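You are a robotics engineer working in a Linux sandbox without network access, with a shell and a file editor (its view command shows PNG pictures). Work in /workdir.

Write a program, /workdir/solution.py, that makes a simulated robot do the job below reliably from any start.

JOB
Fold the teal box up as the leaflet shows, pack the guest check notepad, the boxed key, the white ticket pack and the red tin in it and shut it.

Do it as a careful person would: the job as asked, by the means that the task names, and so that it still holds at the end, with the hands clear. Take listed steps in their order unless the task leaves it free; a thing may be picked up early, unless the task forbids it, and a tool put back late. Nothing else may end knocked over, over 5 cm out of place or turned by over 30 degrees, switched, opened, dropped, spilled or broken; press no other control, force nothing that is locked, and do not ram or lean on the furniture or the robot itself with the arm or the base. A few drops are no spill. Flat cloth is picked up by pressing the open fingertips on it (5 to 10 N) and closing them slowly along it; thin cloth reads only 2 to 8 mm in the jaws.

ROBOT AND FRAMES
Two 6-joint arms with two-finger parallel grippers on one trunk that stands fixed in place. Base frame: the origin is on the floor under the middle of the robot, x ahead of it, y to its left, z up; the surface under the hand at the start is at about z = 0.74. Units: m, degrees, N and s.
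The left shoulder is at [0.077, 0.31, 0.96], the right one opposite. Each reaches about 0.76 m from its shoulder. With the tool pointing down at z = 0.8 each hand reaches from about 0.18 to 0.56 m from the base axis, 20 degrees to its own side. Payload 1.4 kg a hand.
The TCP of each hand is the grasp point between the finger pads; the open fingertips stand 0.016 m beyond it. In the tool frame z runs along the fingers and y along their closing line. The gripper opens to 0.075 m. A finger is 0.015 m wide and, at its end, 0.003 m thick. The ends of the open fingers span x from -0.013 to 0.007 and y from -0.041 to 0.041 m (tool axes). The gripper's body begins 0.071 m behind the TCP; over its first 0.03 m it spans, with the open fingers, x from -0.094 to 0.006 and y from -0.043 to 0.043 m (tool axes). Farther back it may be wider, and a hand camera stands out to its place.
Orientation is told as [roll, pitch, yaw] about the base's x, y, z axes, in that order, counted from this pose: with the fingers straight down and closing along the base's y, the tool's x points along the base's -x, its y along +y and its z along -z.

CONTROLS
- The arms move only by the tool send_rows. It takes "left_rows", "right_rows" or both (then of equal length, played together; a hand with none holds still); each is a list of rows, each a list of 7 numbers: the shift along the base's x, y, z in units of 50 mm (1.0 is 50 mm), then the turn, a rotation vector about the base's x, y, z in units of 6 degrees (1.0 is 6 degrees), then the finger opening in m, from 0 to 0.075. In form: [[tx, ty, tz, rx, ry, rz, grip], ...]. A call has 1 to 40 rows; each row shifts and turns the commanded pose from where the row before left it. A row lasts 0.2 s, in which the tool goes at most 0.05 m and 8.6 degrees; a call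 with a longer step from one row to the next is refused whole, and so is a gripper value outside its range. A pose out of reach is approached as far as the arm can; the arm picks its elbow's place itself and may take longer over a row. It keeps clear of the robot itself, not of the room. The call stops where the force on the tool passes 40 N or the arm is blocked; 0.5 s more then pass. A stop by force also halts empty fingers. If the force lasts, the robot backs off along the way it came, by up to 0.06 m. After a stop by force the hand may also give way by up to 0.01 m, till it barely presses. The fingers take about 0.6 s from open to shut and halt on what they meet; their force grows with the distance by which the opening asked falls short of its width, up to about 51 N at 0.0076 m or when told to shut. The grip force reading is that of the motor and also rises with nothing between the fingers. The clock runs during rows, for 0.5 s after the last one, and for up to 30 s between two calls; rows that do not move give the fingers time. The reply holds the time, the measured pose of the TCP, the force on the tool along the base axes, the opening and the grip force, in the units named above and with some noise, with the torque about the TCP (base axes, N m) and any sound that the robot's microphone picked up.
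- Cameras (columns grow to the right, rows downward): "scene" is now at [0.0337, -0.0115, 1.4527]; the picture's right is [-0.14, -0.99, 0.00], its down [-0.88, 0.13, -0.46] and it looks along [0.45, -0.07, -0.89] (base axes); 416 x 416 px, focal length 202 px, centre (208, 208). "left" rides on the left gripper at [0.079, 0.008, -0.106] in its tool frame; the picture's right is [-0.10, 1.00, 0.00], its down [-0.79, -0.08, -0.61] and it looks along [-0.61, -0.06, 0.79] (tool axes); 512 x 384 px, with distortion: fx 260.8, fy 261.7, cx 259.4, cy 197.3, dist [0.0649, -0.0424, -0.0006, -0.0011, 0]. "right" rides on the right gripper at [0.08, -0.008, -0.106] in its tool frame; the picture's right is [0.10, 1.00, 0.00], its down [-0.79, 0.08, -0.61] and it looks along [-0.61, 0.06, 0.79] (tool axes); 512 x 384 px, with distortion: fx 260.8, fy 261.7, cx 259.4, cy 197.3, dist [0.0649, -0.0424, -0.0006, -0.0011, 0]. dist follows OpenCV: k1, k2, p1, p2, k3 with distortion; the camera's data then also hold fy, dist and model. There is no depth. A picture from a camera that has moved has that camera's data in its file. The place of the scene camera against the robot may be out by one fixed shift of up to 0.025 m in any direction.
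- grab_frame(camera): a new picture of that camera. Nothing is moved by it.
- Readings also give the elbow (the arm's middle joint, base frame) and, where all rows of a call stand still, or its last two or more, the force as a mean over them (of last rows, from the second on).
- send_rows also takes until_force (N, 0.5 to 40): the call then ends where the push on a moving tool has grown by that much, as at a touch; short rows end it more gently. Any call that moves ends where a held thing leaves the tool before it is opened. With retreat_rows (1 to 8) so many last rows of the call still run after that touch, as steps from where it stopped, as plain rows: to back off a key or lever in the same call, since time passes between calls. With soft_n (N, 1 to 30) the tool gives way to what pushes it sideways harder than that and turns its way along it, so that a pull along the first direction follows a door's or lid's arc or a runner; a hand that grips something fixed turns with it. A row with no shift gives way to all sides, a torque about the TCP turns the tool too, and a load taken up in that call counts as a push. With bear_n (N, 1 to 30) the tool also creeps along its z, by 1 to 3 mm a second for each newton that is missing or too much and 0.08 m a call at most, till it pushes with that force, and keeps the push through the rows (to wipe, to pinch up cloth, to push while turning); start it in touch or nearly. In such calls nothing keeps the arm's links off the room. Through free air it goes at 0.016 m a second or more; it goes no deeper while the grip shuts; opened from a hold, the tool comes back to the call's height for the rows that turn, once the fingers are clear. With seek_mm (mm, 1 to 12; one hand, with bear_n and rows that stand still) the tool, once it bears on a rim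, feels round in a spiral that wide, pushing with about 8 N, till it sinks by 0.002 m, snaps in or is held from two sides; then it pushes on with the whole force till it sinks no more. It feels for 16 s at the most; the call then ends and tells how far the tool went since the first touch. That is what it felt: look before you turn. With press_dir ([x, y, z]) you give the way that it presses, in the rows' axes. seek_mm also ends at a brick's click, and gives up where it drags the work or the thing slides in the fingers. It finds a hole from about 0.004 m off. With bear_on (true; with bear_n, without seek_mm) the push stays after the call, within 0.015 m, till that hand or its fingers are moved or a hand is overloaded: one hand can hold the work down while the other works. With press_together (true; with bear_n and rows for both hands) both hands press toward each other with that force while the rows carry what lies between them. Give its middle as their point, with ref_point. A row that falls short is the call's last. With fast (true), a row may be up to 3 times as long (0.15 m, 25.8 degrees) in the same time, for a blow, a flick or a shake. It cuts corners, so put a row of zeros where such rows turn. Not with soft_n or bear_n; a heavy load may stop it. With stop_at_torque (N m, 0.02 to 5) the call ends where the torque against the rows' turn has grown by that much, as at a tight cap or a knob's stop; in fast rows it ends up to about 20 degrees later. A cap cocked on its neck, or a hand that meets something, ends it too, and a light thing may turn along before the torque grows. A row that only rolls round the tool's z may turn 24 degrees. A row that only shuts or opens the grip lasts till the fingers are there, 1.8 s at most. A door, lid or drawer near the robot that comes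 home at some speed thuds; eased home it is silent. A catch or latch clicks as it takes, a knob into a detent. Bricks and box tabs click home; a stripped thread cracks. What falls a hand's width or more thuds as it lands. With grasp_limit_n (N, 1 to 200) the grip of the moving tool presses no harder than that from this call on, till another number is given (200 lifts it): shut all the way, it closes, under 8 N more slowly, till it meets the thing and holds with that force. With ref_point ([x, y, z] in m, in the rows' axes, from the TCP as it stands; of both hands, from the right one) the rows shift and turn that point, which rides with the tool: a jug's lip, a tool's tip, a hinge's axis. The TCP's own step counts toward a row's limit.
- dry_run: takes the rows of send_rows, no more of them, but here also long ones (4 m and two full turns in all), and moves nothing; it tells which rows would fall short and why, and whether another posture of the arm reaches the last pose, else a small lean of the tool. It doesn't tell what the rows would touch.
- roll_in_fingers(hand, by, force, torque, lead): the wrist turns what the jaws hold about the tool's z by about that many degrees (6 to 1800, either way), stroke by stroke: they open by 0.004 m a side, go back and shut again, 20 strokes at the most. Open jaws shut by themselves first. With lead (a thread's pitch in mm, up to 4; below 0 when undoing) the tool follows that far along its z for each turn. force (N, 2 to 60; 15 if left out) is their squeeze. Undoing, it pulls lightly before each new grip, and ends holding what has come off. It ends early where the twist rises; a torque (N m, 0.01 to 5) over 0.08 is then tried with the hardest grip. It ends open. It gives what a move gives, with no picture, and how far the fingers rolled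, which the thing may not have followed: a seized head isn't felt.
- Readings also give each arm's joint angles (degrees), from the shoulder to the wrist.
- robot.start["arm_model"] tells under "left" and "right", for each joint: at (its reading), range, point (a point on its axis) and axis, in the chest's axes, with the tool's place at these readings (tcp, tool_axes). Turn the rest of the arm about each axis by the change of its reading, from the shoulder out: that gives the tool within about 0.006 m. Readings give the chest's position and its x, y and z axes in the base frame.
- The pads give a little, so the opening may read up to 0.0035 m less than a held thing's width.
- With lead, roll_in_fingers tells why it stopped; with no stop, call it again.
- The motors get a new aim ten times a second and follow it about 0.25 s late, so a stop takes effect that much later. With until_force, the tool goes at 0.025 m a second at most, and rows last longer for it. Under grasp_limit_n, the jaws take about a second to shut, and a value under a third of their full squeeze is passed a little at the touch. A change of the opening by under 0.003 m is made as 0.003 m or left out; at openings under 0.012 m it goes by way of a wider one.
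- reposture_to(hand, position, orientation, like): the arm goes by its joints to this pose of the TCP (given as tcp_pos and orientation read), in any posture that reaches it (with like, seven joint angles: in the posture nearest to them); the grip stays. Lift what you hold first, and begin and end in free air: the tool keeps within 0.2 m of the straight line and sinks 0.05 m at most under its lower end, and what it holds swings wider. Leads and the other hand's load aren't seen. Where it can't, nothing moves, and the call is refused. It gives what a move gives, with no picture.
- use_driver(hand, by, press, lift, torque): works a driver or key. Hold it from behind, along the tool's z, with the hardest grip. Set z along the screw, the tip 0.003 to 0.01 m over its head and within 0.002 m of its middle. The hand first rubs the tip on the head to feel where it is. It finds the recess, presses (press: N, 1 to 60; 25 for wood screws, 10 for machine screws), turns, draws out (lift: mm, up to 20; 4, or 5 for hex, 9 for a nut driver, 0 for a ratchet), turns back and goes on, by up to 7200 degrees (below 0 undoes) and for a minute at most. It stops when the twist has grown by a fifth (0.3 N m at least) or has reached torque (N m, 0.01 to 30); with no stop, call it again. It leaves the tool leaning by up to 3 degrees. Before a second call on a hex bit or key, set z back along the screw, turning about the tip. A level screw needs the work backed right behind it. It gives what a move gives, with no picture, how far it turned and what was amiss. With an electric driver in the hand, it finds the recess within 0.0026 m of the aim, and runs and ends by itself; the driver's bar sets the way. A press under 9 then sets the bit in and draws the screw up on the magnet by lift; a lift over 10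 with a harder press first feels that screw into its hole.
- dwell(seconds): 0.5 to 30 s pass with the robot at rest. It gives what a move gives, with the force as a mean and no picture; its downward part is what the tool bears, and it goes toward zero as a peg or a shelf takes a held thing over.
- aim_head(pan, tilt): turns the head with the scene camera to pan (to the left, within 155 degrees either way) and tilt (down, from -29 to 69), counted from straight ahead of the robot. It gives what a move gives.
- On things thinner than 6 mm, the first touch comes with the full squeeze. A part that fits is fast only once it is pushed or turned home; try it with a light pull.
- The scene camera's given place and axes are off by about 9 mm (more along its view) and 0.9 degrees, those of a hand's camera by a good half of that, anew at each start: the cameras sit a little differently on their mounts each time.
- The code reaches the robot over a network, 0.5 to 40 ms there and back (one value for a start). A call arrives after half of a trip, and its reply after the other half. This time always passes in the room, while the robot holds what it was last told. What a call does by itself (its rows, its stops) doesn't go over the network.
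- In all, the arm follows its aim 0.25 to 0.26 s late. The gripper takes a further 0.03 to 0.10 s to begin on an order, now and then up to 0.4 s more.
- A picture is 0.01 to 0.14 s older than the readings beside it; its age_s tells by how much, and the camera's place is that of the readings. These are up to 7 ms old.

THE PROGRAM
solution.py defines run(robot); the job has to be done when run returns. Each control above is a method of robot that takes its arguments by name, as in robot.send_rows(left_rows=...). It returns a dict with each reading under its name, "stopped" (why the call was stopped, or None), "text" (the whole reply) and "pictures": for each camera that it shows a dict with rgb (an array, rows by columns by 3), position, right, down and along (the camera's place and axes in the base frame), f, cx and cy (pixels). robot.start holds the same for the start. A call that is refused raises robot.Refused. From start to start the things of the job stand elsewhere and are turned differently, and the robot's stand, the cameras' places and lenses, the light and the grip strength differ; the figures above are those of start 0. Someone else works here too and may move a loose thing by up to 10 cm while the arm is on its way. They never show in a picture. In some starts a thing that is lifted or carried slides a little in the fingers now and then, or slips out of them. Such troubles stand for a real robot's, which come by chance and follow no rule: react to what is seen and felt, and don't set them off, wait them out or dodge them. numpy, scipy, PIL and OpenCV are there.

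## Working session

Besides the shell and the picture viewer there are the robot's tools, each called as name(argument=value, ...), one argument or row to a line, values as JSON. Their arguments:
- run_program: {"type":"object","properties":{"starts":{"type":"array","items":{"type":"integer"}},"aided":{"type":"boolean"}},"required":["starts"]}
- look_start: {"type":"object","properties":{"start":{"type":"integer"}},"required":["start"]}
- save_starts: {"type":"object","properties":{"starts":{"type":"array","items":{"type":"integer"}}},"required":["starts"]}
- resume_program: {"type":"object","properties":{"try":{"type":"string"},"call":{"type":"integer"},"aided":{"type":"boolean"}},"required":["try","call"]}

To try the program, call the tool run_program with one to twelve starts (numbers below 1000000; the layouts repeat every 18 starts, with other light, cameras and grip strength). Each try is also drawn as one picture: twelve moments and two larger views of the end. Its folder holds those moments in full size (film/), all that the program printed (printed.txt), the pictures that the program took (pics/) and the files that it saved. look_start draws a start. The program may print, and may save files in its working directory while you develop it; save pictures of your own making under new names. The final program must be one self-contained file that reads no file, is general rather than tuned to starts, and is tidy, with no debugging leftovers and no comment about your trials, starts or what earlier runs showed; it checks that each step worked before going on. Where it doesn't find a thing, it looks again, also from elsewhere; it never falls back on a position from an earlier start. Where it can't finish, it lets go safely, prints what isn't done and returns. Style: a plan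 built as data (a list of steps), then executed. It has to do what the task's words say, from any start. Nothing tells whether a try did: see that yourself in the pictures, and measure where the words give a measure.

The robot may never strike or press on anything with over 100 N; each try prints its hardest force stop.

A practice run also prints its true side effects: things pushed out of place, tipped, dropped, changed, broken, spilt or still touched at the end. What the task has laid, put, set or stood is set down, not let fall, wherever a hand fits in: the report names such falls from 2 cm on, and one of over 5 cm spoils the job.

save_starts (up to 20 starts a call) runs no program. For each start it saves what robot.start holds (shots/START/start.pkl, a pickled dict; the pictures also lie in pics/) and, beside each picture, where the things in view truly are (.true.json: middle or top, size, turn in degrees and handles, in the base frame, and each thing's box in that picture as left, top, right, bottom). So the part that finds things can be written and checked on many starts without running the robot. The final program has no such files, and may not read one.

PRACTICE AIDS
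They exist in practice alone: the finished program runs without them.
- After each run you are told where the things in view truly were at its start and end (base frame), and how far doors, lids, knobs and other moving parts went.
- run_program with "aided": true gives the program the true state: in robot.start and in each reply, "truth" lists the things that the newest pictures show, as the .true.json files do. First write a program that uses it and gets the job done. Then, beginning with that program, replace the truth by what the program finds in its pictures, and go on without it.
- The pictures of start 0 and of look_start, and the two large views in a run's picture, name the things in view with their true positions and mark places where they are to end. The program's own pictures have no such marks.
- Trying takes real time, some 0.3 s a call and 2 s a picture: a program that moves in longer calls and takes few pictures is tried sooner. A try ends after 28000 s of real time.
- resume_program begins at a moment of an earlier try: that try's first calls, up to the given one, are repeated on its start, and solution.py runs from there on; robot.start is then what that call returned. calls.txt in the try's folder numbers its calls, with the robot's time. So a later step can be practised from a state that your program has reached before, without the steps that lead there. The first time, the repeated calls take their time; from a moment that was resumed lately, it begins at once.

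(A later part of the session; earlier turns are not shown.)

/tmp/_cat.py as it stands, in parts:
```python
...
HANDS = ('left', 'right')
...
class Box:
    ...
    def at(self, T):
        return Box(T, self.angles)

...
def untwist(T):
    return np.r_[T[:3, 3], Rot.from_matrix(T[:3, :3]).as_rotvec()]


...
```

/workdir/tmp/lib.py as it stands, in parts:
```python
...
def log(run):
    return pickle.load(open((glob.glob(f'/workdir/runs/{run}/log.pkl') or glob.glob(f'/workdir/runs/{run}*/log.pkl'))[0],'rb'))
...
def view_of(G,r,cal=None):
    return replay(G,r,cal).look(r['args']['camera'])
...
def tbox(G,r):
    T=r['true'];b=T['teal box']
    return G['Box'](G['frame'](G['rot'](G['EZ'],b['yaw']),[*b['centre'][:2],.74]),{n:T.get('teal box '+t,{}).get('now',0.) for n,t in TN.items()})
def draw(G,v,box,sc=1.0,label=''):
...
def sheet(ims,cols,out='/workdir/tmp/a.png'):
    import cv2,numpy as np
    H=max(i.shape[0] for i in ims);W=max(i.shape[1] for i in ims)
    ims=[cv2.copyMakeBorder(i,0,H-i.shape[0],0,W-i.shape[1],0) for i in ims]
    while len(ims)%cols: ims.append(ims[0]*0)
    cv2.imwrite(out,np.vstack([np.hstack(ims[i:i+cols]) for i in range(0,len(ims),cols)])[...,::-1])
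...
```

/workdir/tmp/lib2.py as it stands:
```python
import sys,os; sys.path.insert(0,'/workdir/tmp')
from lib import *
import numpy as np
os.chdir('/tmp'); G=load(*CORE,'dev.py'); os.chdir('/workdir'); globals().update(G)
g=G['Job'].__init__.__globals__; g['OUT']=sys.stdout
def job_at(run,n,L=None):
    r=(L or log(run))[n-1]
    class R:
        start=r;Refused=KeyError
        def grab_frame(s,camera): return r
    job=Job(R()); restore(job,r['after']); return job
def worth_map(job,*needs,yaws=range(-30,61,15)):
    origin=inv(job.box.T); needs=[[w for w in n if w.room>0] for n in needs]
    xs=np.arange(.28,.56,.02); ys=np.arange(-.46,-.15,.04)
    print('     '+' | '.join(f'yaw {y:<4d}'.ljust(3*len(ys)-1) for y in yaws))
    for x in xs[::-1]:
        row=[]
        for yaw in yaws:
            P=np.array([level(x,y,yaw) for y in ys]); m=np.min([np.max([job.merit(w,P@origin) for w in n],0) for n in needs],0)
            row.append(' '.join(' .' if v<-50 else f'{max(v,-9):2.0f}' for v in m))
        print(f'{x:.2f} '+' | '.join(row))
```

```bash
cd /workdir; cat src/calib.py; head -12 runs/067_start23/dev.txt | cut -c1-170;  head -12 runs/068_start23/dev.txt | cut -c1-170; cat > tmp/v1.py <<'E'
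from lib2 import *
run=sys.argv[1]; L=log(run); ims=[]
for n in map(int,sys.argv[2:]):
    r=L[n-1]; v=view_of(G,r); t=tbox(G,r); t=t.at(r['after']['shift']@t.T)
    ims.append(draw(G,v,t,1.0,str(n)))
    print(n,r['right_joint angles'],r['right_contact_force'],r['right_tcp_pos'])
print({h:L[n-1]['offsets'][h].round(1) for h in HANDS},{c:(untwist(m)*[1000,1000,1000,57,57,57]).round(1) for c,m in L[n-1]['mounts'].items()}, (untwist(L[n-1]['after']['shift'])*[1000,1000,1000,57,57,57]).round(1))
sheet(ims,3)
E
cd tmp; python3 v1.py 067_start23 208 220; python3 v1.py 068_start23 70 84 101 157 209 228
```

```text
# Leans of the hand (outward, sideways, about itself) from which it looks at the flat box to learn its own errors.
SURVEY = {'right': [(0, 0, 0), (-22, 0, -85), (10, 35, -30), (-25, -30, 25), (28, -20, 70), (0, 10, 100), (-12, -40, -50)],
          'left': [(0, 0, 0), (-15, 10, 60), (25, 30, 20), (5, -30, -25), (35, -10, -45), (10, 0, -85), (-10, 20, -20)]}
HEAD_POSES = [(-10, 60), (-25, 54), (8, 54)]


def leaning(hand, point, outward, sideways, spin):
    """Tool axes for a hand near a point, counted from the plane of its arm."""
    pan = np.degrees(np.arctan2(point[1] - .3 * SIDE[hand], point[0] - .06))
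    return rot(EZ, pan) @ rot(EY, -outward) @ rot(EX, sideways) @ rot(EZ, spin) @ DOWN


def survey_pose(rig, hand, box, lean, lens):
    """A pose with that lean from which the hand's camera sees much of the box's outline, widely spread."""
    rim = apply(box.T, RIM_POINT[~RIM_CREASE])
    mount = inv(lens.tool) @ lens.told
    options = []
    for point in block(np.arange(.24, .56, .04), np.arange(-.5, .25, .05), (TABLE + .13, TABLE + .19)):
        T = frame(leaning(hand, point, *lean), point)
        if joint_room(hand, T) > 8 and rig.table.clearance(apply(T, HAND_OUTLINE)).min() > .055:
            P = apply(inv(T @ mount), rim)
            uv = lens.pixels(P)
            seen = sample(lens.free, uv[None])[0] > 0
            if seen.sum() > 30:
                options.append((np.sum(seen / np.linalg.norm(P, axis=1)) * np.linalg.det(np.cov(uv[seen].T)) ** .5, T))
    return max(options, key=lambda option: option[0])[1] if options else None


def finger_ends(hand):
    """The points of the open fingers that the hand's camera sees as their ends."""
    return block((.0035,), np.array([-1, 1]) * (OPEN / 2 + .0021) - .001 * SIDE[hand], (.014,))


def finger_pixels(views):
    """The ends of what stays dark in all of a hand's pictures."""
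    view, pixels = views[0], []
    light = np.percentile([v.smooth[..., 1] for v in views], 60, axis=0)
    for u, v in np.round(view.pixels(apply(inv(view.told) @ view.tool, finger_ends(view.camera)))).astype(int):
        patch = cv2.resize(light[v - 35:v + 35, u - 30:u + 30], None, fx=4, fy=4, interpolation=cv2.INTER_CUBIC)
        labels, _ = ndimage.label(patch < np.mean(np.percentile(patch, (3, 60))))
        rows, columns = np.nonzero(labels == np.bincount(labels[-1], minlength=2)[1:].argmax() + 1)
        end = rows < rows.min() + 20
        pixels.append([u - 30 + (columns[end].mean() - 1.5) / 4, v - 35 + (rows[end].mean() - 1.5) / 4])
    return np.array(pixels)


def sighting(view, box, turns, span):
    """The flat box as one picture has it: its pose in the camera's axes and a weight, or None."""
    rough, _ = place_by_outline(view, box, turns, span)
    reaches = (6, 4, 3, 3, 2, 2) if view.camera == 'scene' else (20, 14, 10, 7, 5, 4, 3, 3)
    found, share, info = fit_box([view], rough, (.03, .03, .03, 4, 4, 5), {}, reaches)
    if share < .55:
        return None
    unexplained = np.diag(np.r_[[.001] * 3, [.0035] * 3] ** 2)
    spread = np.linalg.inv(info[:6, :6] + np.eye(6)) + unexplained
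    return view, inv(view.T) @ found.T, np.linalg.cholesky(np.linalg.inv(spread)).T


def solve_calibration(rig, sightings, fingers, box):
    """Sets the joint offsets and camera mounts that make all sightings agree, and gives the box's place."""
    sigma = np.r_[[1.2, 1.2, 1.2, 3, 3, 3] * 2, [.005, .005, .007, .007, .007, .007] * 2,
                  [.02, .02, .02, .012, .012, .012], .2, .2, 30, .002]
    start = level(*box.T[:2, 3], yaw_of(box.T))

    def adopt(u):
        p = u * sigma
        rig.offsets = {'left': p[:6], 'right': p[6:12]}
        rig.mounts = {'left': twist(p[12:18]), 'right': twist(p[18:24]), 'scene': twist(p[24:30])}
        return start @ frame(rot(EZ, p[32]), [p[30], p[31], p[33]])

    def misfit(u):
        T = adopt(u)
        errors = [W @ untwist(inv(rig.camera_pose(view) @ seen) @ T) for view, seen, W in sightings]
        errors += [(view.pixels(apply(inv(view.told @ rig.mounts[view.camera]) @ view.tool, finger_ends(view.camera))) - uv).ravel()
                   for view, uv in fingers]
        return np.concatenate([e / (1 + e @ e / 40) ** .25 for e in errors] + [u])

    return box.at(adopt(least_squares(misfit, np.zeros(len(sigma)), ftol=1e-4).x))


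def find_blank(rig):
    for pan, tilt in HEAD_POSES:
        rig.aim_head(pan, tilt)
        seen = sighting(rig.look('scene'), Box(level(.42, -.15, 0)), range(0, 360, 4), .35)
        if seen is not None:
            return seen
    raise Failed('the flat box was not found')


def calibrate(rig):
    """Uses the flat box as the target that shows the errors of the arms and cameras. Gives the box and the pictures."""
    rig.forget_calibration()
    rig.travel({h: rig.park_pose(h) for h in HANDS}, grip=dict.fromkeys(HANDS, OPEN))
    view, place, _ = first = find_blank(rig)
    box = Box(view.T @ place)
    rig.table = Table(view, mat_colour([view], box), box, {})
    sightings, fingers = [first], []
    for hand in ('right', 'left'):
        views = [rig.look(hand)]
        for lean in SURVEY[hand]:
            T = survey_pose(rig, hand, box, lean, views[0])
            if T is not None:
                rig.travel({hand: T}, rest=2)
                views.append(rig.look(hand))
                seen = sighting(views[-1], box, range(-12, 13, 3), .06)
                if seen is not None:
                    sightings.append(seen)
                    box = solve_calibration(rig, sightings, fingers, box)
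        fingers.append((views[0], finger_pixels(views)))
        rig.park(hand)
    last = find_blank(rig)
    drift = untwist(inv(view.told @ place) @ last[0].told @ last[1])
    if np.hypot(*drift[:2]) > .006 or abs(drift[5]) > .025:
        raise Failed('the box moved while it was being measured')
    box = solve_calibration(rig, sightings + [last], fingers, box)
    views = {camera: [view for view, _, _ in sightings + [last] if view.camera == camera] for camera in (*HANDS, 'scene')}
    if min(len(views[hand]) for hand in HANDS) < 3:
        raise Failed('a hand camera did not make out the box')
    for view in sum(views.values(), []):
        view.T = rig.camera_pose(view)
    return box, views
#0 STEP 0 find the box t=0
#36 STEP 1 find the things t=71
#37   spot guest check notepad scene (0.507,0.130,8) 1.49 true (0.498,0.126,10) z 0.740
#38   spot boxed key scene (0.346,0.138,170) 1.24 true (0.343,0.138,171) z 0.740
#39   spot white ticket pack scene (0.639,0.142,62) 1.67 true (0.629,0.140,-115) z 0.740
#40   spot red tin scene (0.604,0.054,-8) 1.47 true (0.604,0.053,-111) z 0.740
#41 STEP 2 fold up one side t=71
#41  choose the side- right side- along 0.000 slant 0 flip 1 cost 0.0 room 30 merit 12.0
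#44   see right (0.403,-0.196,-168) shares [0.63] err [-8  2  0] 
#47    side- planted [-14  -1  61  -3] lean -1.4 gap 74.7 0.1 F [ 0  0 15] -0.06 
#53    side- pry | 2 -11 66 8 18 | 4 -12 66 8 19 | 11 -8 52 0 16 | 21 -7 26 0 13 [-7  1 17 10] lean 21.4 gap 25.5 0.1 F [ 0 -1 13] 0.30  (0.401,-0.194,-168)
#54  choose the side- right side- along 0.000 slant 0 flip 1 cost 0.0 room 30 merit 12.0
#0 STEP 0 find the box t=0
#36 STEP 1 find the things t=72
#37   spot guest check notepad scene (0.507,0.130,8) 1.48 true (0.498,0.127,10) z 0.740
#38   spot boxed key scene (0.346,0.138,170) 1.26 true (0.343,0.139,171) z 0.740
#39   spot white ticket pack scene (0.639,0.144,64) 1.66 true (0.629,0.140,-115) z 0.740
#40   spot red tin scene (0.606,0.054,-8) 1.46 true (0.604,0.054,-111) z 0.740
#41 STEP 2 fold up one side t=72
#41  choose the side- right side- along 0.000 slant 0 flip 1 cost 0.0 room 30 merit 12.0
#44   see right (0.403,-0.196,-168) shares [0.63]  err [-7  2  0] 
#47    side- planted [-13  -1  62  -3] lean -1.4 gap 75.0 0.1 F [ 0  0 13] 0.47 
#53    side- pry | 1 -10 66 5 19 | 4 -9 63 10 19 | 11 -11 63 7 17 | 22 -8 38 0 14 [-8  1 28 15] lean 22.2 gap 38.2 0.0 F [-1  0 14] 0.42 side-:4 (0.399,-0.194,-168)
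#54  choose the side- right side- along 0.000 slant 0 flip 1 cost 0.0 room 30 merit 12.0
208 [35.8, 54.5, 0.0, 59.2, 59.7, 89.3, 39.5] [-0.6, 0.6, 0.9] [0.4294, 0.004, 0.828]
220 [35.1, 53.4, 0.0, 61.0, 59.1, 89.1, 37.9] [0.3, 0.3, 0.7] [0.4294, -0.0043, 0.8282]
{'left': array([2. , 0.2, 0.6, 2.4, 1.8, 3.5]), 'right': array([-1. , -0.7,  1.9,  5.2,  0.8, -4.2])} {'left': array([-0.3,  3.6, 12.2,  0. ,  0.3,  0.5]), 'right': array([ 4.1,  0.4,  0.7, -0.4,  0.1,  0.2]), 'scene': array([15.4, 24.9, -3.7,  0.2,  1.1,  1.6])} [-25.4  -2.2   1.9   0.    0.   -1.2]
70 [11.5, 57.6, 0.0, 54.2, 62.0, 89.1, 93.3] [2.8, 0.8, -0.5] [0.5614, -0.1502, 0.8282]
84 [11.3, 59.8, 0.0, 50.3, 64.2, 89.2, 93.4] [2.6, 0.2, 0.8] [0.5664, -0.1517, 0.8273]
101 [11.0, 61.7, 0.0, 46.4, 66.0, 89.2, 93.6] [2.9, 0.4, -0.5] [0.5728, -0.1532, 0.8281]
157 [38.7, 48.8, 0.0, 69.5, 57.2, 86.8, 41.6] [-0.4, 0.3, 0.6] [0.3864, 0.0107, 0.8306]
209 [41.6, 55.5, 0.0, 57.7, 62.9, 86.6, 43.6] [0.4, 1.5, -0.2] [0.3856, 0.0426, 0.8283]
228 [41.7, 56.8, 0.0, 53.7, 64.9, 86.3, 43.3] [1.7, 3.1, 0.4] [0.3902, 0.0486, 0.8355]
{'left': array([1.9, 0.2, 0.6, 2.5, 1.8, 3.4]), 'right': array([-1.1, -0.7,  1.6,  5.6,  0.8, -4. ])} {'left': array([-0.4,  3.6, 12.2, -0. ,  0.4,  0.5]), 'right': array([ 4. , -0. ,  1. , -0.5,  0.2,  0. ]), 'scene': array([15.3, 24.7, -3.8,  0.2,  1.1,  1.5])} [-25.1  -2.6   2.6   0.    0.   -1.1]
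```

View /workdir/tmp/a.png

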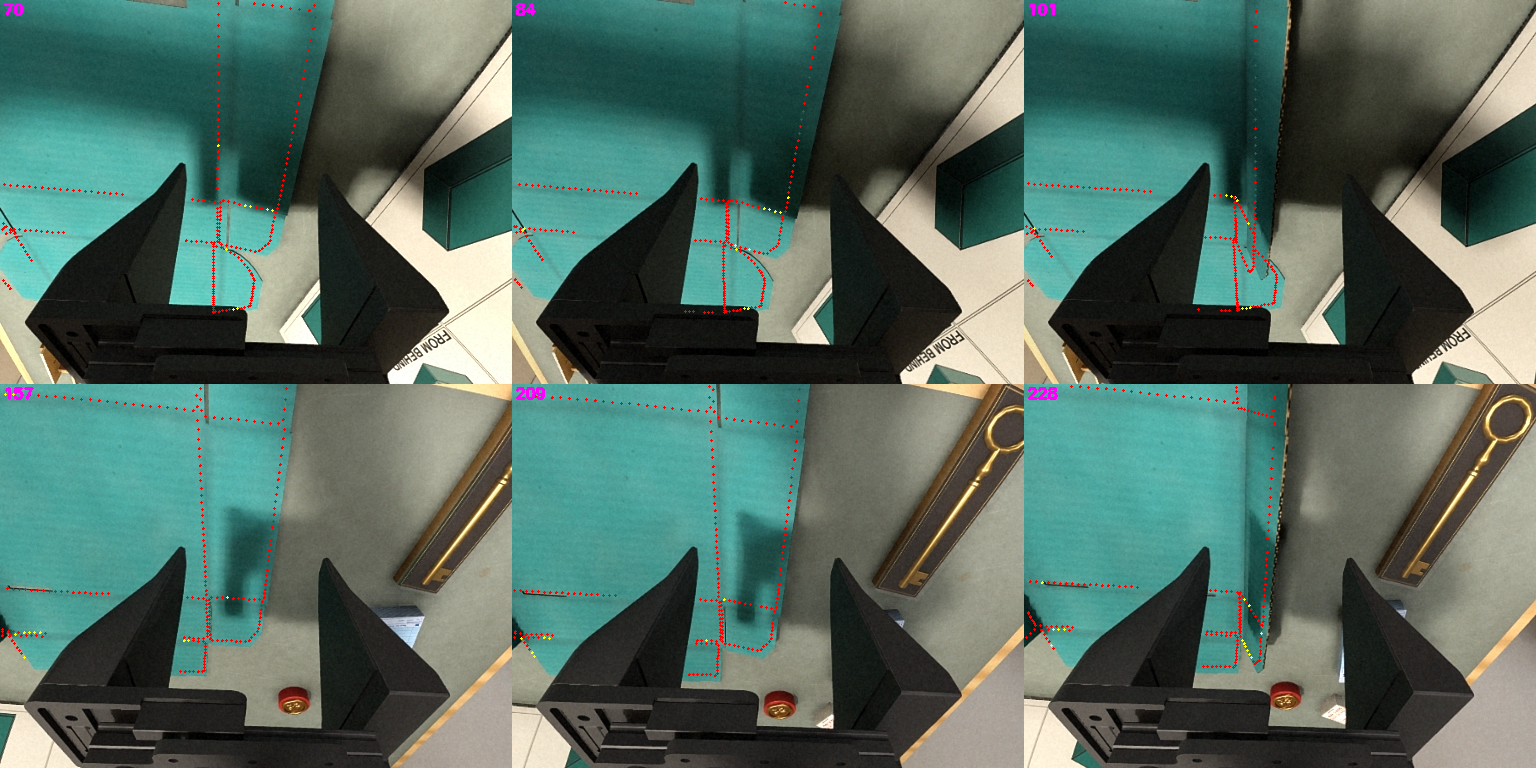

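```bash
cd /workdir; ls; cat src/ORDER; wc -l src/*.py; cat build.sh
```

```text
__pycache__
build.sh
old
pics
runs
shots
solution.py
src
start0
tmp
kin.py body.py cam.py box.py fit.py table.py rig.py calib.py job.py fold.py pack.py shut.py plan.py
    81 src/body.py
    79 src/box.py
   123 src/calib.py
    55 src/cam.py
   176 src/dev.py
    13 src/e_a.py
     4 src/e_b.py
    32 src/e_dry.py
     4 src/e_survey.py
   150 src/fit.py
   462 src/fold.py
   259 src/job.py
   133 src/kin.py
   272 src/pack.py
    78 src/plan.py
   181 src/rig.py
    85 src/shut.py
   153 src/table.py
  2340 total
#!/bin/bash
# build.sh [EXPERIMENT [RUN CALL [STEP]]]
cd /workdir/src; cat $(cat ORDER) dev.py $1 > ../solution.py
python3 - "$2" "$3" "$4" >> ../solution.py <<'P'
import sys,pickle,glob,base64,zlib,numpy as np
if sys.argv[1]:
    n=int(sys.argv[2]);a=dict(pickle.load(open((glob.glob(f'/workdir/runs/{sys.argv[1]}/log.pkl') or glob.glob(f'/workdir/runs/{sys.argv[1]}*/log.pkl'))[0],'rb'))[n-1]['after'],n=n)
    if a['table']: a['table']={k:(v.astype(np.float16).astype(np.float32) if getattr(v,'ndim',0)==2 and v.dtype==float else v) for k,v in a['table'].items() if k!='cells'}
    if sys.argv[3]: a['step']=int(sys.argv[3])
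    print('\n\nRESUME =',repr(base64.b64encode(zlib.compress(pickle.dumps(a))).decode()))
else: print('\n\nRESUME = None')
P
python3 -m py_compile ../solution.py
```

```bash
cd /workdir; cat src/kin.py src/body.py src/cam.py src/box.py
```

```text
import contextlib
import functools
import itertools
import re

import numpy as np
import cv2
from scipy import ndimage
from scipy.optimize import least_squares
from scipy.spatial import ConvexHull
from scipy.spatial.transform import Rotation as Rot

HANDS = ('left', 'right')
SIDE = {'left': 1.0, 'right': -1.0}
DOWN = np.diag([-1.0, 1.0, -1.0])
EX, EY, EZ = np.eye(3)
TABLE = 0.74


def unit(v):
    v = np.asarray(v, float)
    return v / np.linalg.norm(v)


def rot(axis, deg):
    return Rot.from_rotvec(unit(axis) * np.radians(deg)).as_matrix()


def frame(R=None, p=(0, 0, 0)):
    T = np.eye(4)
    if R is not None:
        T[:3, :3] = R
    T[:3, 3] = p
    return T


def inv(T):
    return frame(T[:3, :3].T, -T[:3, :3].T @ T[:3, 3])


def apply(T, pts):
    return np.asarray(pts, float) @ T[:3, :3].T + T[:3, 3]


def apply_all(frames, pts):
    """Each of the points in each of the frames."""
    return pts @ np.swapaxes(frames[..., :3, :3], -1, -2) + frames[..., None, :3, 3]


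def about(axis, point, deg):
    R = rot(axis, deg)
    return frame(R, np.asarray(point) - R @ point)


def shifted(T, d):
    return frame(T[:3, :3], T[:3, 3] + d)


def turn_between(A, B):
    return np.degrees(Rot.from_matrix(B[:3, :3] @ A[:3, :3].T).as_rotvec())


def blend(A, B, s):
    R = Rot.from_rotvec(np.radians(turn_between(A, B)) * s).as_matrix() @ A[:3, :3]
    return frame(R, A[:3, 3] + s * (B[:3, 3] - A[:3, 3]))


def axes(z, x):
    """Tool axes with the fingers along z and the camera side toward x."""
    z = unit(z)
    x = unit(np.asarray(x, float) - z * np.dot(x, z))
    return np.column_stack([x, np.cross(z, x), z])


# Arm geometry with the joints, counted from the elbow-square posture, at zero.
UPPER, FORE, WRIST, TCP_FROM_WRIST = 0.264, np.array([0.245, 0.06]), 0.074, np.array([0.044, 0, 0.1663])
Q_ZERO = np.array([0, 0, 90, 90, 90, 0.0])
Q_RANGE = np.array([[-148, 173], [-88, 118], [22, 175], [-88, 88], [2, 178], [-118, 118.0]])


def joint_lines(hand):
    s = SIDE[hand]
    points = np.array([[.06, .3 * s, .92], [.08, .3 * s, .96], [.08, .3 * s, 1.224],
                       [.325, .3 * s, 1.284], [.325, .3 * s, 1.21], [.325, .3 * s, 1.21]])
    return points, np.array([-s * EZ, EY, EY, EY, s * EX, s * EZ])


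def link_frames(hand, q):
    T, out = np.eye(4), []
    for p, a, d in zip(*joint_lines(hand), np.asarray(q) - Q_ZERO):
        T = T @ about(a, p, d)
        out.append(T)
    return out


def forward(hand, q):
    """Tool poses for joint angles."""
    s = SIDE[hand]
    pan, upper, bend, wrist, roll, spin = np.moveaxis(np.radians(q - Q_ZERO), -1, 0)
    pan, fore, pitch = -s * pan, upper + bend, upper + bend + wrist
    r = .02 + UPPER * np.sin(upper) + FORE[0] * np.cos(fore) + FORE[1] * np.sin(fore) - WRIST * np.sin(pitch)
    z = .96 + UPPER * np.cos(upper) - FORE[0] * np.sin(fore) + FORE[1] * np.cos(fore) - WRIST * np.cos(pitch)
    T = np.zeros((*np.shape(r), 4, 4)) + frame(DOWN)
    for (i, j), angle in (((0, 1), s * spin), ((1, 2), s * roll), ((2, 0), pitch), ((0, 1), pan)):
        cos, sin = np.cos(angle)[..., None], np.sin(angle)[..., None]
        T[..., i, :], T[..., j, :] = cos * T[..., i, :] - sin * T[..., j, :], sin * T[..., i, :] + cos * T[..., j, :]
    T[..., :3, 3] = np.stack([.06 + r * np.cos(pan), .3 * s + r * np.sin(pan), z], -1) + T[..., :3, :3] @ TCP_FROM_WRIST
    return T


def inverse(hand, T):
    """Joint angles for tool poses, in degrees. Beyond its reach the elbow is given as more than straight."""
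    s = SIDE[hand]
    x, y, z = np.moveaxis(T[..., :3, 3] - T[..., :3, :3] @ TCP_FROM_WRIST - [.06, .3 * s, .96], -1, 0)
    pan = np.arctan2(y, x)
    M = np.moveaxis(T[..., :3, :3] @ DOWN, (-2, -1), (0, 1))
    ahead, across = np.cos(pan) * M[0] + np.sin(pan) * M[1], np.cos(pan) * M[1] - np.sin(pan) * M[0]
    pitch, roll, spin = np.arctan2(ahead[2], M[2, 2]), -np.arcsin(np.clip(across[2], -1, 1)), np.arctan2(across[0], across[1])
    r, z = np.hypot(x, y) - 0.02 + WRIST * np.sin(pitch), z + WRIST * np.cos(pitch)
    d, fore = np.hypot(r, z), np.hypot(*FORE)
    upper = np.arctan2(r, z) - np.arccos(np.clip((UPPER ** 2 + d * d - fore ** 2) / (2 * UPPER * d), -1, 1))
    bend = np.arccos(np.clip((d * d - UPPER ** 2 - fore ** 2) / (2 * UPPER * fore), -1, 1)) - np.arctan2(*FORE)
    bend = bend - 10 * np.maximum(d - UPPER - fore, 0)
    return np.degrees(np.stack([-s * pan, upper, bend, pitch - upper - bend, s * roll, s * spin], -1)) + Q_ZERO


def level(x, y, yaw):
    """A frame that lies on the table."""
    return frame(rot(EZ, yaw), [x, y, TABLE])


def yaw_of(T):
    return np.degrees(np.arctan2(T[1, 0], T[0, 0]))


OPEN, TIP = 0.075, 0.016
FINGER_PARTS = 8
STIFFNESS = np.array([80, 80, 80, 10, 10, 10.0])


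def tip_pose(R, point, y=0.0):
    """The tool pose that has the end of the fingers, y off their middle, at a point."""
    return frame(R, np.asarray(point) - R @ np.array([0, y, TIP]))


def block(xs, ys, zs):
    return np.array([[x, y, z] for x in xs for y in ys for z in zs])


def loaded(hand, T, force, spot=(0, 0, TIP)):
    """The pose to ask for so that the soft arm, standing at T, presses there with a spot of its hand."""
    q = inverse(hand, T)
    nudged = apply_all(forward(hand, q + np.vstack([np.zeros(6), .01 * np.eye(6)])), np.array([spot]))[:, 0]
    give = np.degrees((nudged[1:] - nudged[0]) @ force / np.radians(.01) / STIFFNESS)
    depth = np.linalg.norm((nudged[1:] - nudged[0]).T @ give / .01)
    return forward(hand, q + give / max(1, abs(give).max() / 11, depth / .08)) @ inv(forward(hand, q)) @ T


HAND_EXTREMES = np.vstack([[.084, 0, -.122], block((-.005,), (-.043, .043), (-.016,)),
                           block((-.086, 0), (-.055, .055), (-.06,)), block((-.041,), (-.018, .018), (-.171,))])


def off_trunk(hand, T):
    """By how many millimetres the hand keeps off the beam that carries the arms, and off its own shoulder."""
    x, y, z = np.moveaxis(apply_all(T, HAND_EXTREMES), -1, 0)
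    return 1000 * np.minimum(np.maximum(x - .182, z - .887), np.maximum(np.hypot(x - .06, y - .3 * SIDE[hand]) - .088, z - 1.03)).min(-1)


def joint_room(hand, T, offsets=0.0, spare=0.0):
    """By how many degrees poses keep within the arm's limits, or by how many millimetres beyond a spare off the robot itself."""
    q = inverse(hand, T) - offsets
    limits = np.minimum(q - Q_RANGE[:, 0], Q_RANGE[:, 1] - q).min(-1)
    return np.min([limits, 77 - q[..., 0], 197 - q[..., 2] - abs(q[..., 3]), off_trunk(hand, forward(hand, q)) - spare], 0)


def hand_parts(gap):
    """Corners of the convex parts of a hand, in its tool frame."""
    slices = [(.016, -.005, .003), (0, -.016, .0045), (-.025, -.041, .012), (-.05, -.062, .026), (-.069, -.062, .026)]
    fingers = [np.vstack([block((x, .007), (s * gap / 2, s * (gap / 2 + thick)), (z,)) for z, x, thick in pair])
               for s in (-1, 1) for pair in zip(slices, slices[1:])]
    return fingers + [block((-.094, .007), (-.045, .045), (-.069, -.10)), block((-.08, -.008), (-.036, .036), (-.10, -.2)),
                      block((-.01, .075), (-.012, .012), (-.11, -.135)), block((.062, .102), (-.03, .03), (-.095, -.135))]


def arm_parts(hand, q, gap):
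    """Corners of the convex parts of a whole arm, in the base frame."""
    links, (points, _) = link_frames(hand, q), joint_lines(hand)
    shoulder, elbow, wrist, _, hub = (apply(links[j], points[j]) for j in (1, 2, 3, 4, 5))
    motor = apply(links[3], points[4] + [.07, 0, 0])
    ball = np.vstack([np.eye(3), -np.eye(3), block((-.6, .6), (-.6, .6), (-.6, .6))])
    rods = [np.vstack([a + ball * r, b + ball * r])
            for a, b, r in ((shoulder, elbow, .055), (elbow, wrist, .06), (wrist, hub, .05), (hub, motor, .045))]
    return [apply(forward(hand, q), part) for part in hand_parts(gap)] + rods


HAND_OUTLINE = np.vstack([block((0,), (-.04, .04), (TIP,)), block((-.094, .007), (-.045, .045), (-.069,)),
                          block((.102,), (-.03, .03), (-.095, -.135)), block((-.08,), (-.036, .036), (-.2,))])


@functools.lru_cache(None)
def hand_faces(gap):
    return [ConvexHull(part).equations for part in hand_parts(gap)]


def hand_clearance(T, gap, points):
    """About how far the hand keeps from a cloud of points."""
    P = apply(inv(T), points)
    P = P[np.linalg.norm(P - [0, 0, -.09], axis=1) < .17]
    return min((P @ E[:, :3].T + E[:, 3]).max(1).min() for E in hand_faces(round(gap, 3))) if len(P) else .03


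def clear_of(points, poses, gap):
    """By how many millimetres the hand keeps off the points, and its body off the table, in all these poses."""
    return 1000 * min(min(hand_clearance(T, gap, points), apply(T, HAND_OUTLINE[2:])[:, 2].min() - TABLE - .012) for T in poses)


class View:
    """A picture with its lens, the place of its camera and the pixels that the arms leave free."""

    def __init__(self, pic):
        self.rgb = np.ascontiguousarray(pic['rgb'])
        self.f = np.array([pic['f'], pic.get('fy') or pic['f']], float)
        self.c = np.array([pic['cx'], pic['cy']], float) - 0.5
        self.dist = np.zeros(5) if pic.get('dist') is None else np.array(pic['dist'], float)
        R = np.column_stack([pic['right'], pic['down'], pic['along']])
        self.T = frame(Rot.from_matrix(R).as_matrix(), pic['position'])
        self.free = np.zeros(self.rgb.shape[:2], np.uint8)
        self.free[2:-2, 2:-2] = 1
        self.smooth = cv2.GaussianBlur(self.rgb.astype(np.float32), (0, 0), 0.7)
        r, g, b = np.moveaxis(self.smooth, 2, 0)
        self.teal = (g + b - 2 * r) / (r + g + b + 20)
        self.light = np.log(g + 10)

    def pixels(self, P):
        """Pixels of points given in the camera's own axes."""
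        z = np.maximum(P[..., 2], 1e-3)
        x, y = np.clip(P[..., 0] / z, -30, 30), np.clip(P[..., 1] / z, -30, 30)
        k1, k2, p1, p2, k3 = self.dist
        r2 = np.minimum(x * x + y * y, 2.0)
        g = 1 + r2 * (k1 + r2 * (k2 + r2 * k3))
        u = np.stack([x * g + 2 * p1 * x * y + p2 * (r2 + 2 * x * x), y * g + p1 * (r2 + 2 * y * y) + 2 * p2 * x * y], -1)
        return np.where(P[..., 2:] > 1e-3, u * self.f + self.c, -1e4)

    def project(self, pts):
        return self.pixels(apply(inv(self.T), pts))

    def covered(self, parts, margin):
        """The pixels that convex bodies cover."""
        mask = np.zeros_like(self.free)
        for part in parts:
            P = apply(inv(self.T), part)
            near, far = P[P[:, 2] <= .02], P[P[:, 2] > .02]
            if len(far):
                cuts = [a + (b - a) * (.02 - a[2]) / (b[2] - a[2]) for a in near for b in far]
                hull = cv2.convexHull(self.pixels(np.vstack([far, *cuts])).astype(np.int32))
                cv2.fillConvexPoly(mask, hull, 1)
                cv2.polylines(mask, [hull], True, 1, 2 * margin)
        return mask


def sample(image, uv):
    uv = uv.astype(np.float32)
    return cv2.remap(image, uv[..., 0], uv[..., 1], cv2.INTER_LINEAR)


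def grid(T, xs, ys):
    """Points of a frame's plane: rows along its x, columns along its y."""
    X, Y = np.meshgrid(xs, ys, indexing='ij')
    return apply(T, np.stack([X, Y, 0 * X], -1))


# The box, in its own frame: origin under the middle of the floor panel, y toward the lid, z up.
CARD = 0.002
HX, HY, WALL = 0.101, 0.0745, 0.055
EAR_Y, EAR_END = 0.0722, 0.1313
LID_Y, LID_END, LID_X = 0.1297, 0.2716, 0.0973
TOP_Y, INNER_Y, INNER_END = -0.1296, -0.134, -0.1873
WING_X, FLAP_END = 0.1455, 0.3195


def _panels():
    """name: (parent, point on the crease, axis of the crease, outline as it lies flat)."""
    def strip(x0, y0, x1, y1):
        return [(-x0, y0), (x0, y0), (x1, y1), (-x1, y1)]
    P = {'floor': (None, (0, 0), EZ, strip(HX, -HY, HX, HY)),
         'front': ('floor', (0, -HY), -EX, strip(HX, -HY, HX, TOP_Y)),
         'top': ('front', (0, TOP_Y), -EX, strip(.099, TOP_Y, .099, INNER_Y)),
         'inner': ('top', (0, INNER_Y), -EX, strip(.0985, INNER_Y, .0955, INNER_END)),
         'back': ('floor', (0, HY), EX, strip(HX, HY, HX, LID_Y)),
         'lid': ('back', (0, LID_Y), EX, strip(LID_X, LID_Y, LID_X, LID_END)),
         'flap': ('lid', (0, LID_END), EX, strip(.094, LID_END, .081, FLAP_END))}
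    wing = [(LID_X, .1335), (.1135, .1405), (.126, .1535), (.137, .170), (WING_X, .189), (WING_X, .2487), (LID_X, .2675)]
    ear = [(.1035, EAR_Y), (.1545, EAR_Y), (.1545, .113), (.144, EAR_END), (.1035, EAR_END)]
    for s, n in ((-1, '-'), (1, '+')):
        P['side' + n] = ('floor', (s * HX, 0), -s * EY, [(s * HX, -EAR_Y), (s * .156, -EAR_Y), (s * .156, EAR_Y), (s * HX, EAR_Y)])
        P['wing' + n] = ('lid', (s * LID_X, 0), -s * EY, [(s * x, y) for x, y in wing])
        for t, e in ((-1, 'front ear'), (1, 'back ear')):
            P[e + n] = ('side' + n, (0, t * EAR_Y), t * EX, [(s * x, t * y) for x, y in ear])
    return {name: (parent, np.array([*point, CARD / 2]), axis, np.array(outline))
            for name, (parent, point, axis, outline) in P.items()}


PANELS = _panels()
NAMES = list(PANELS)


def carried_by(name):
    """The creases between a panel and the floor."""
    return [] if name == 'floor' else [name] + carried_by(PANELS[name][0])


def depth_inside(outline, xy):
    """How far points lie inside a convex outline; below zero outside it."""
    along = np.roll(outline, -1, 0) - outline
    inward = np.column_stack([-along[:, 1], along[:, 0]]) / np.linalg.norm(along, axis=1)[:, None]
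    inward *= np.sign(np.dot(outline.mean(0) - outline[0], inward[0]))
    return (xy @ inward.T - (outline * inward).sum(1)).min(-1)


class Box:
    """Where the box lies and how far each of its creases is bent."""

    def __init__(self, T, angles=None):
        self.T = T
        self.angles = dict.fromkeys(NAMES[1:], 0.0) if angles is None else dict(angles)
        self.frames = {'floor': T}
        for name, (parent, point, axis, _) in list(PANELS.items())[1:]:
            self.frames[name] = self.frames[parent] @ about(axis, point, self.angles[name])

    def bent(self, angles):
        return Box(self.T, {**self.angles, **angles})

    def at(self, T):
        return Box(T, self.angles)

    def corners(self, name):
        outline = PANELS[name][3]
        return apply(self.frames[name], np.column_stack([outline, np.full(len(outline), CARD / 2)]))

    def hides(self, eye, pts, slack=0.004):
        """Which points have card between them and the eye."""
        hidden = np.zeros(len(pts), bool)
        far = np.linalg.norm(pts - eye, axis=1)
        for name, F in self.frames.items():
            e, P = apply(inv(F), eye), apply(inv(F), pts)
            s = (CARD / 2 - e[2]) / (P[:, 2] - e[2] + 1e-12)
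            hidden |= (s > 0) & ((1 - s) * far > slack) & (depth_inside(PANELS[name][3], e[:2] + s[:, None] * (P - e)[:, :2]) > 0)
        return hidden
```

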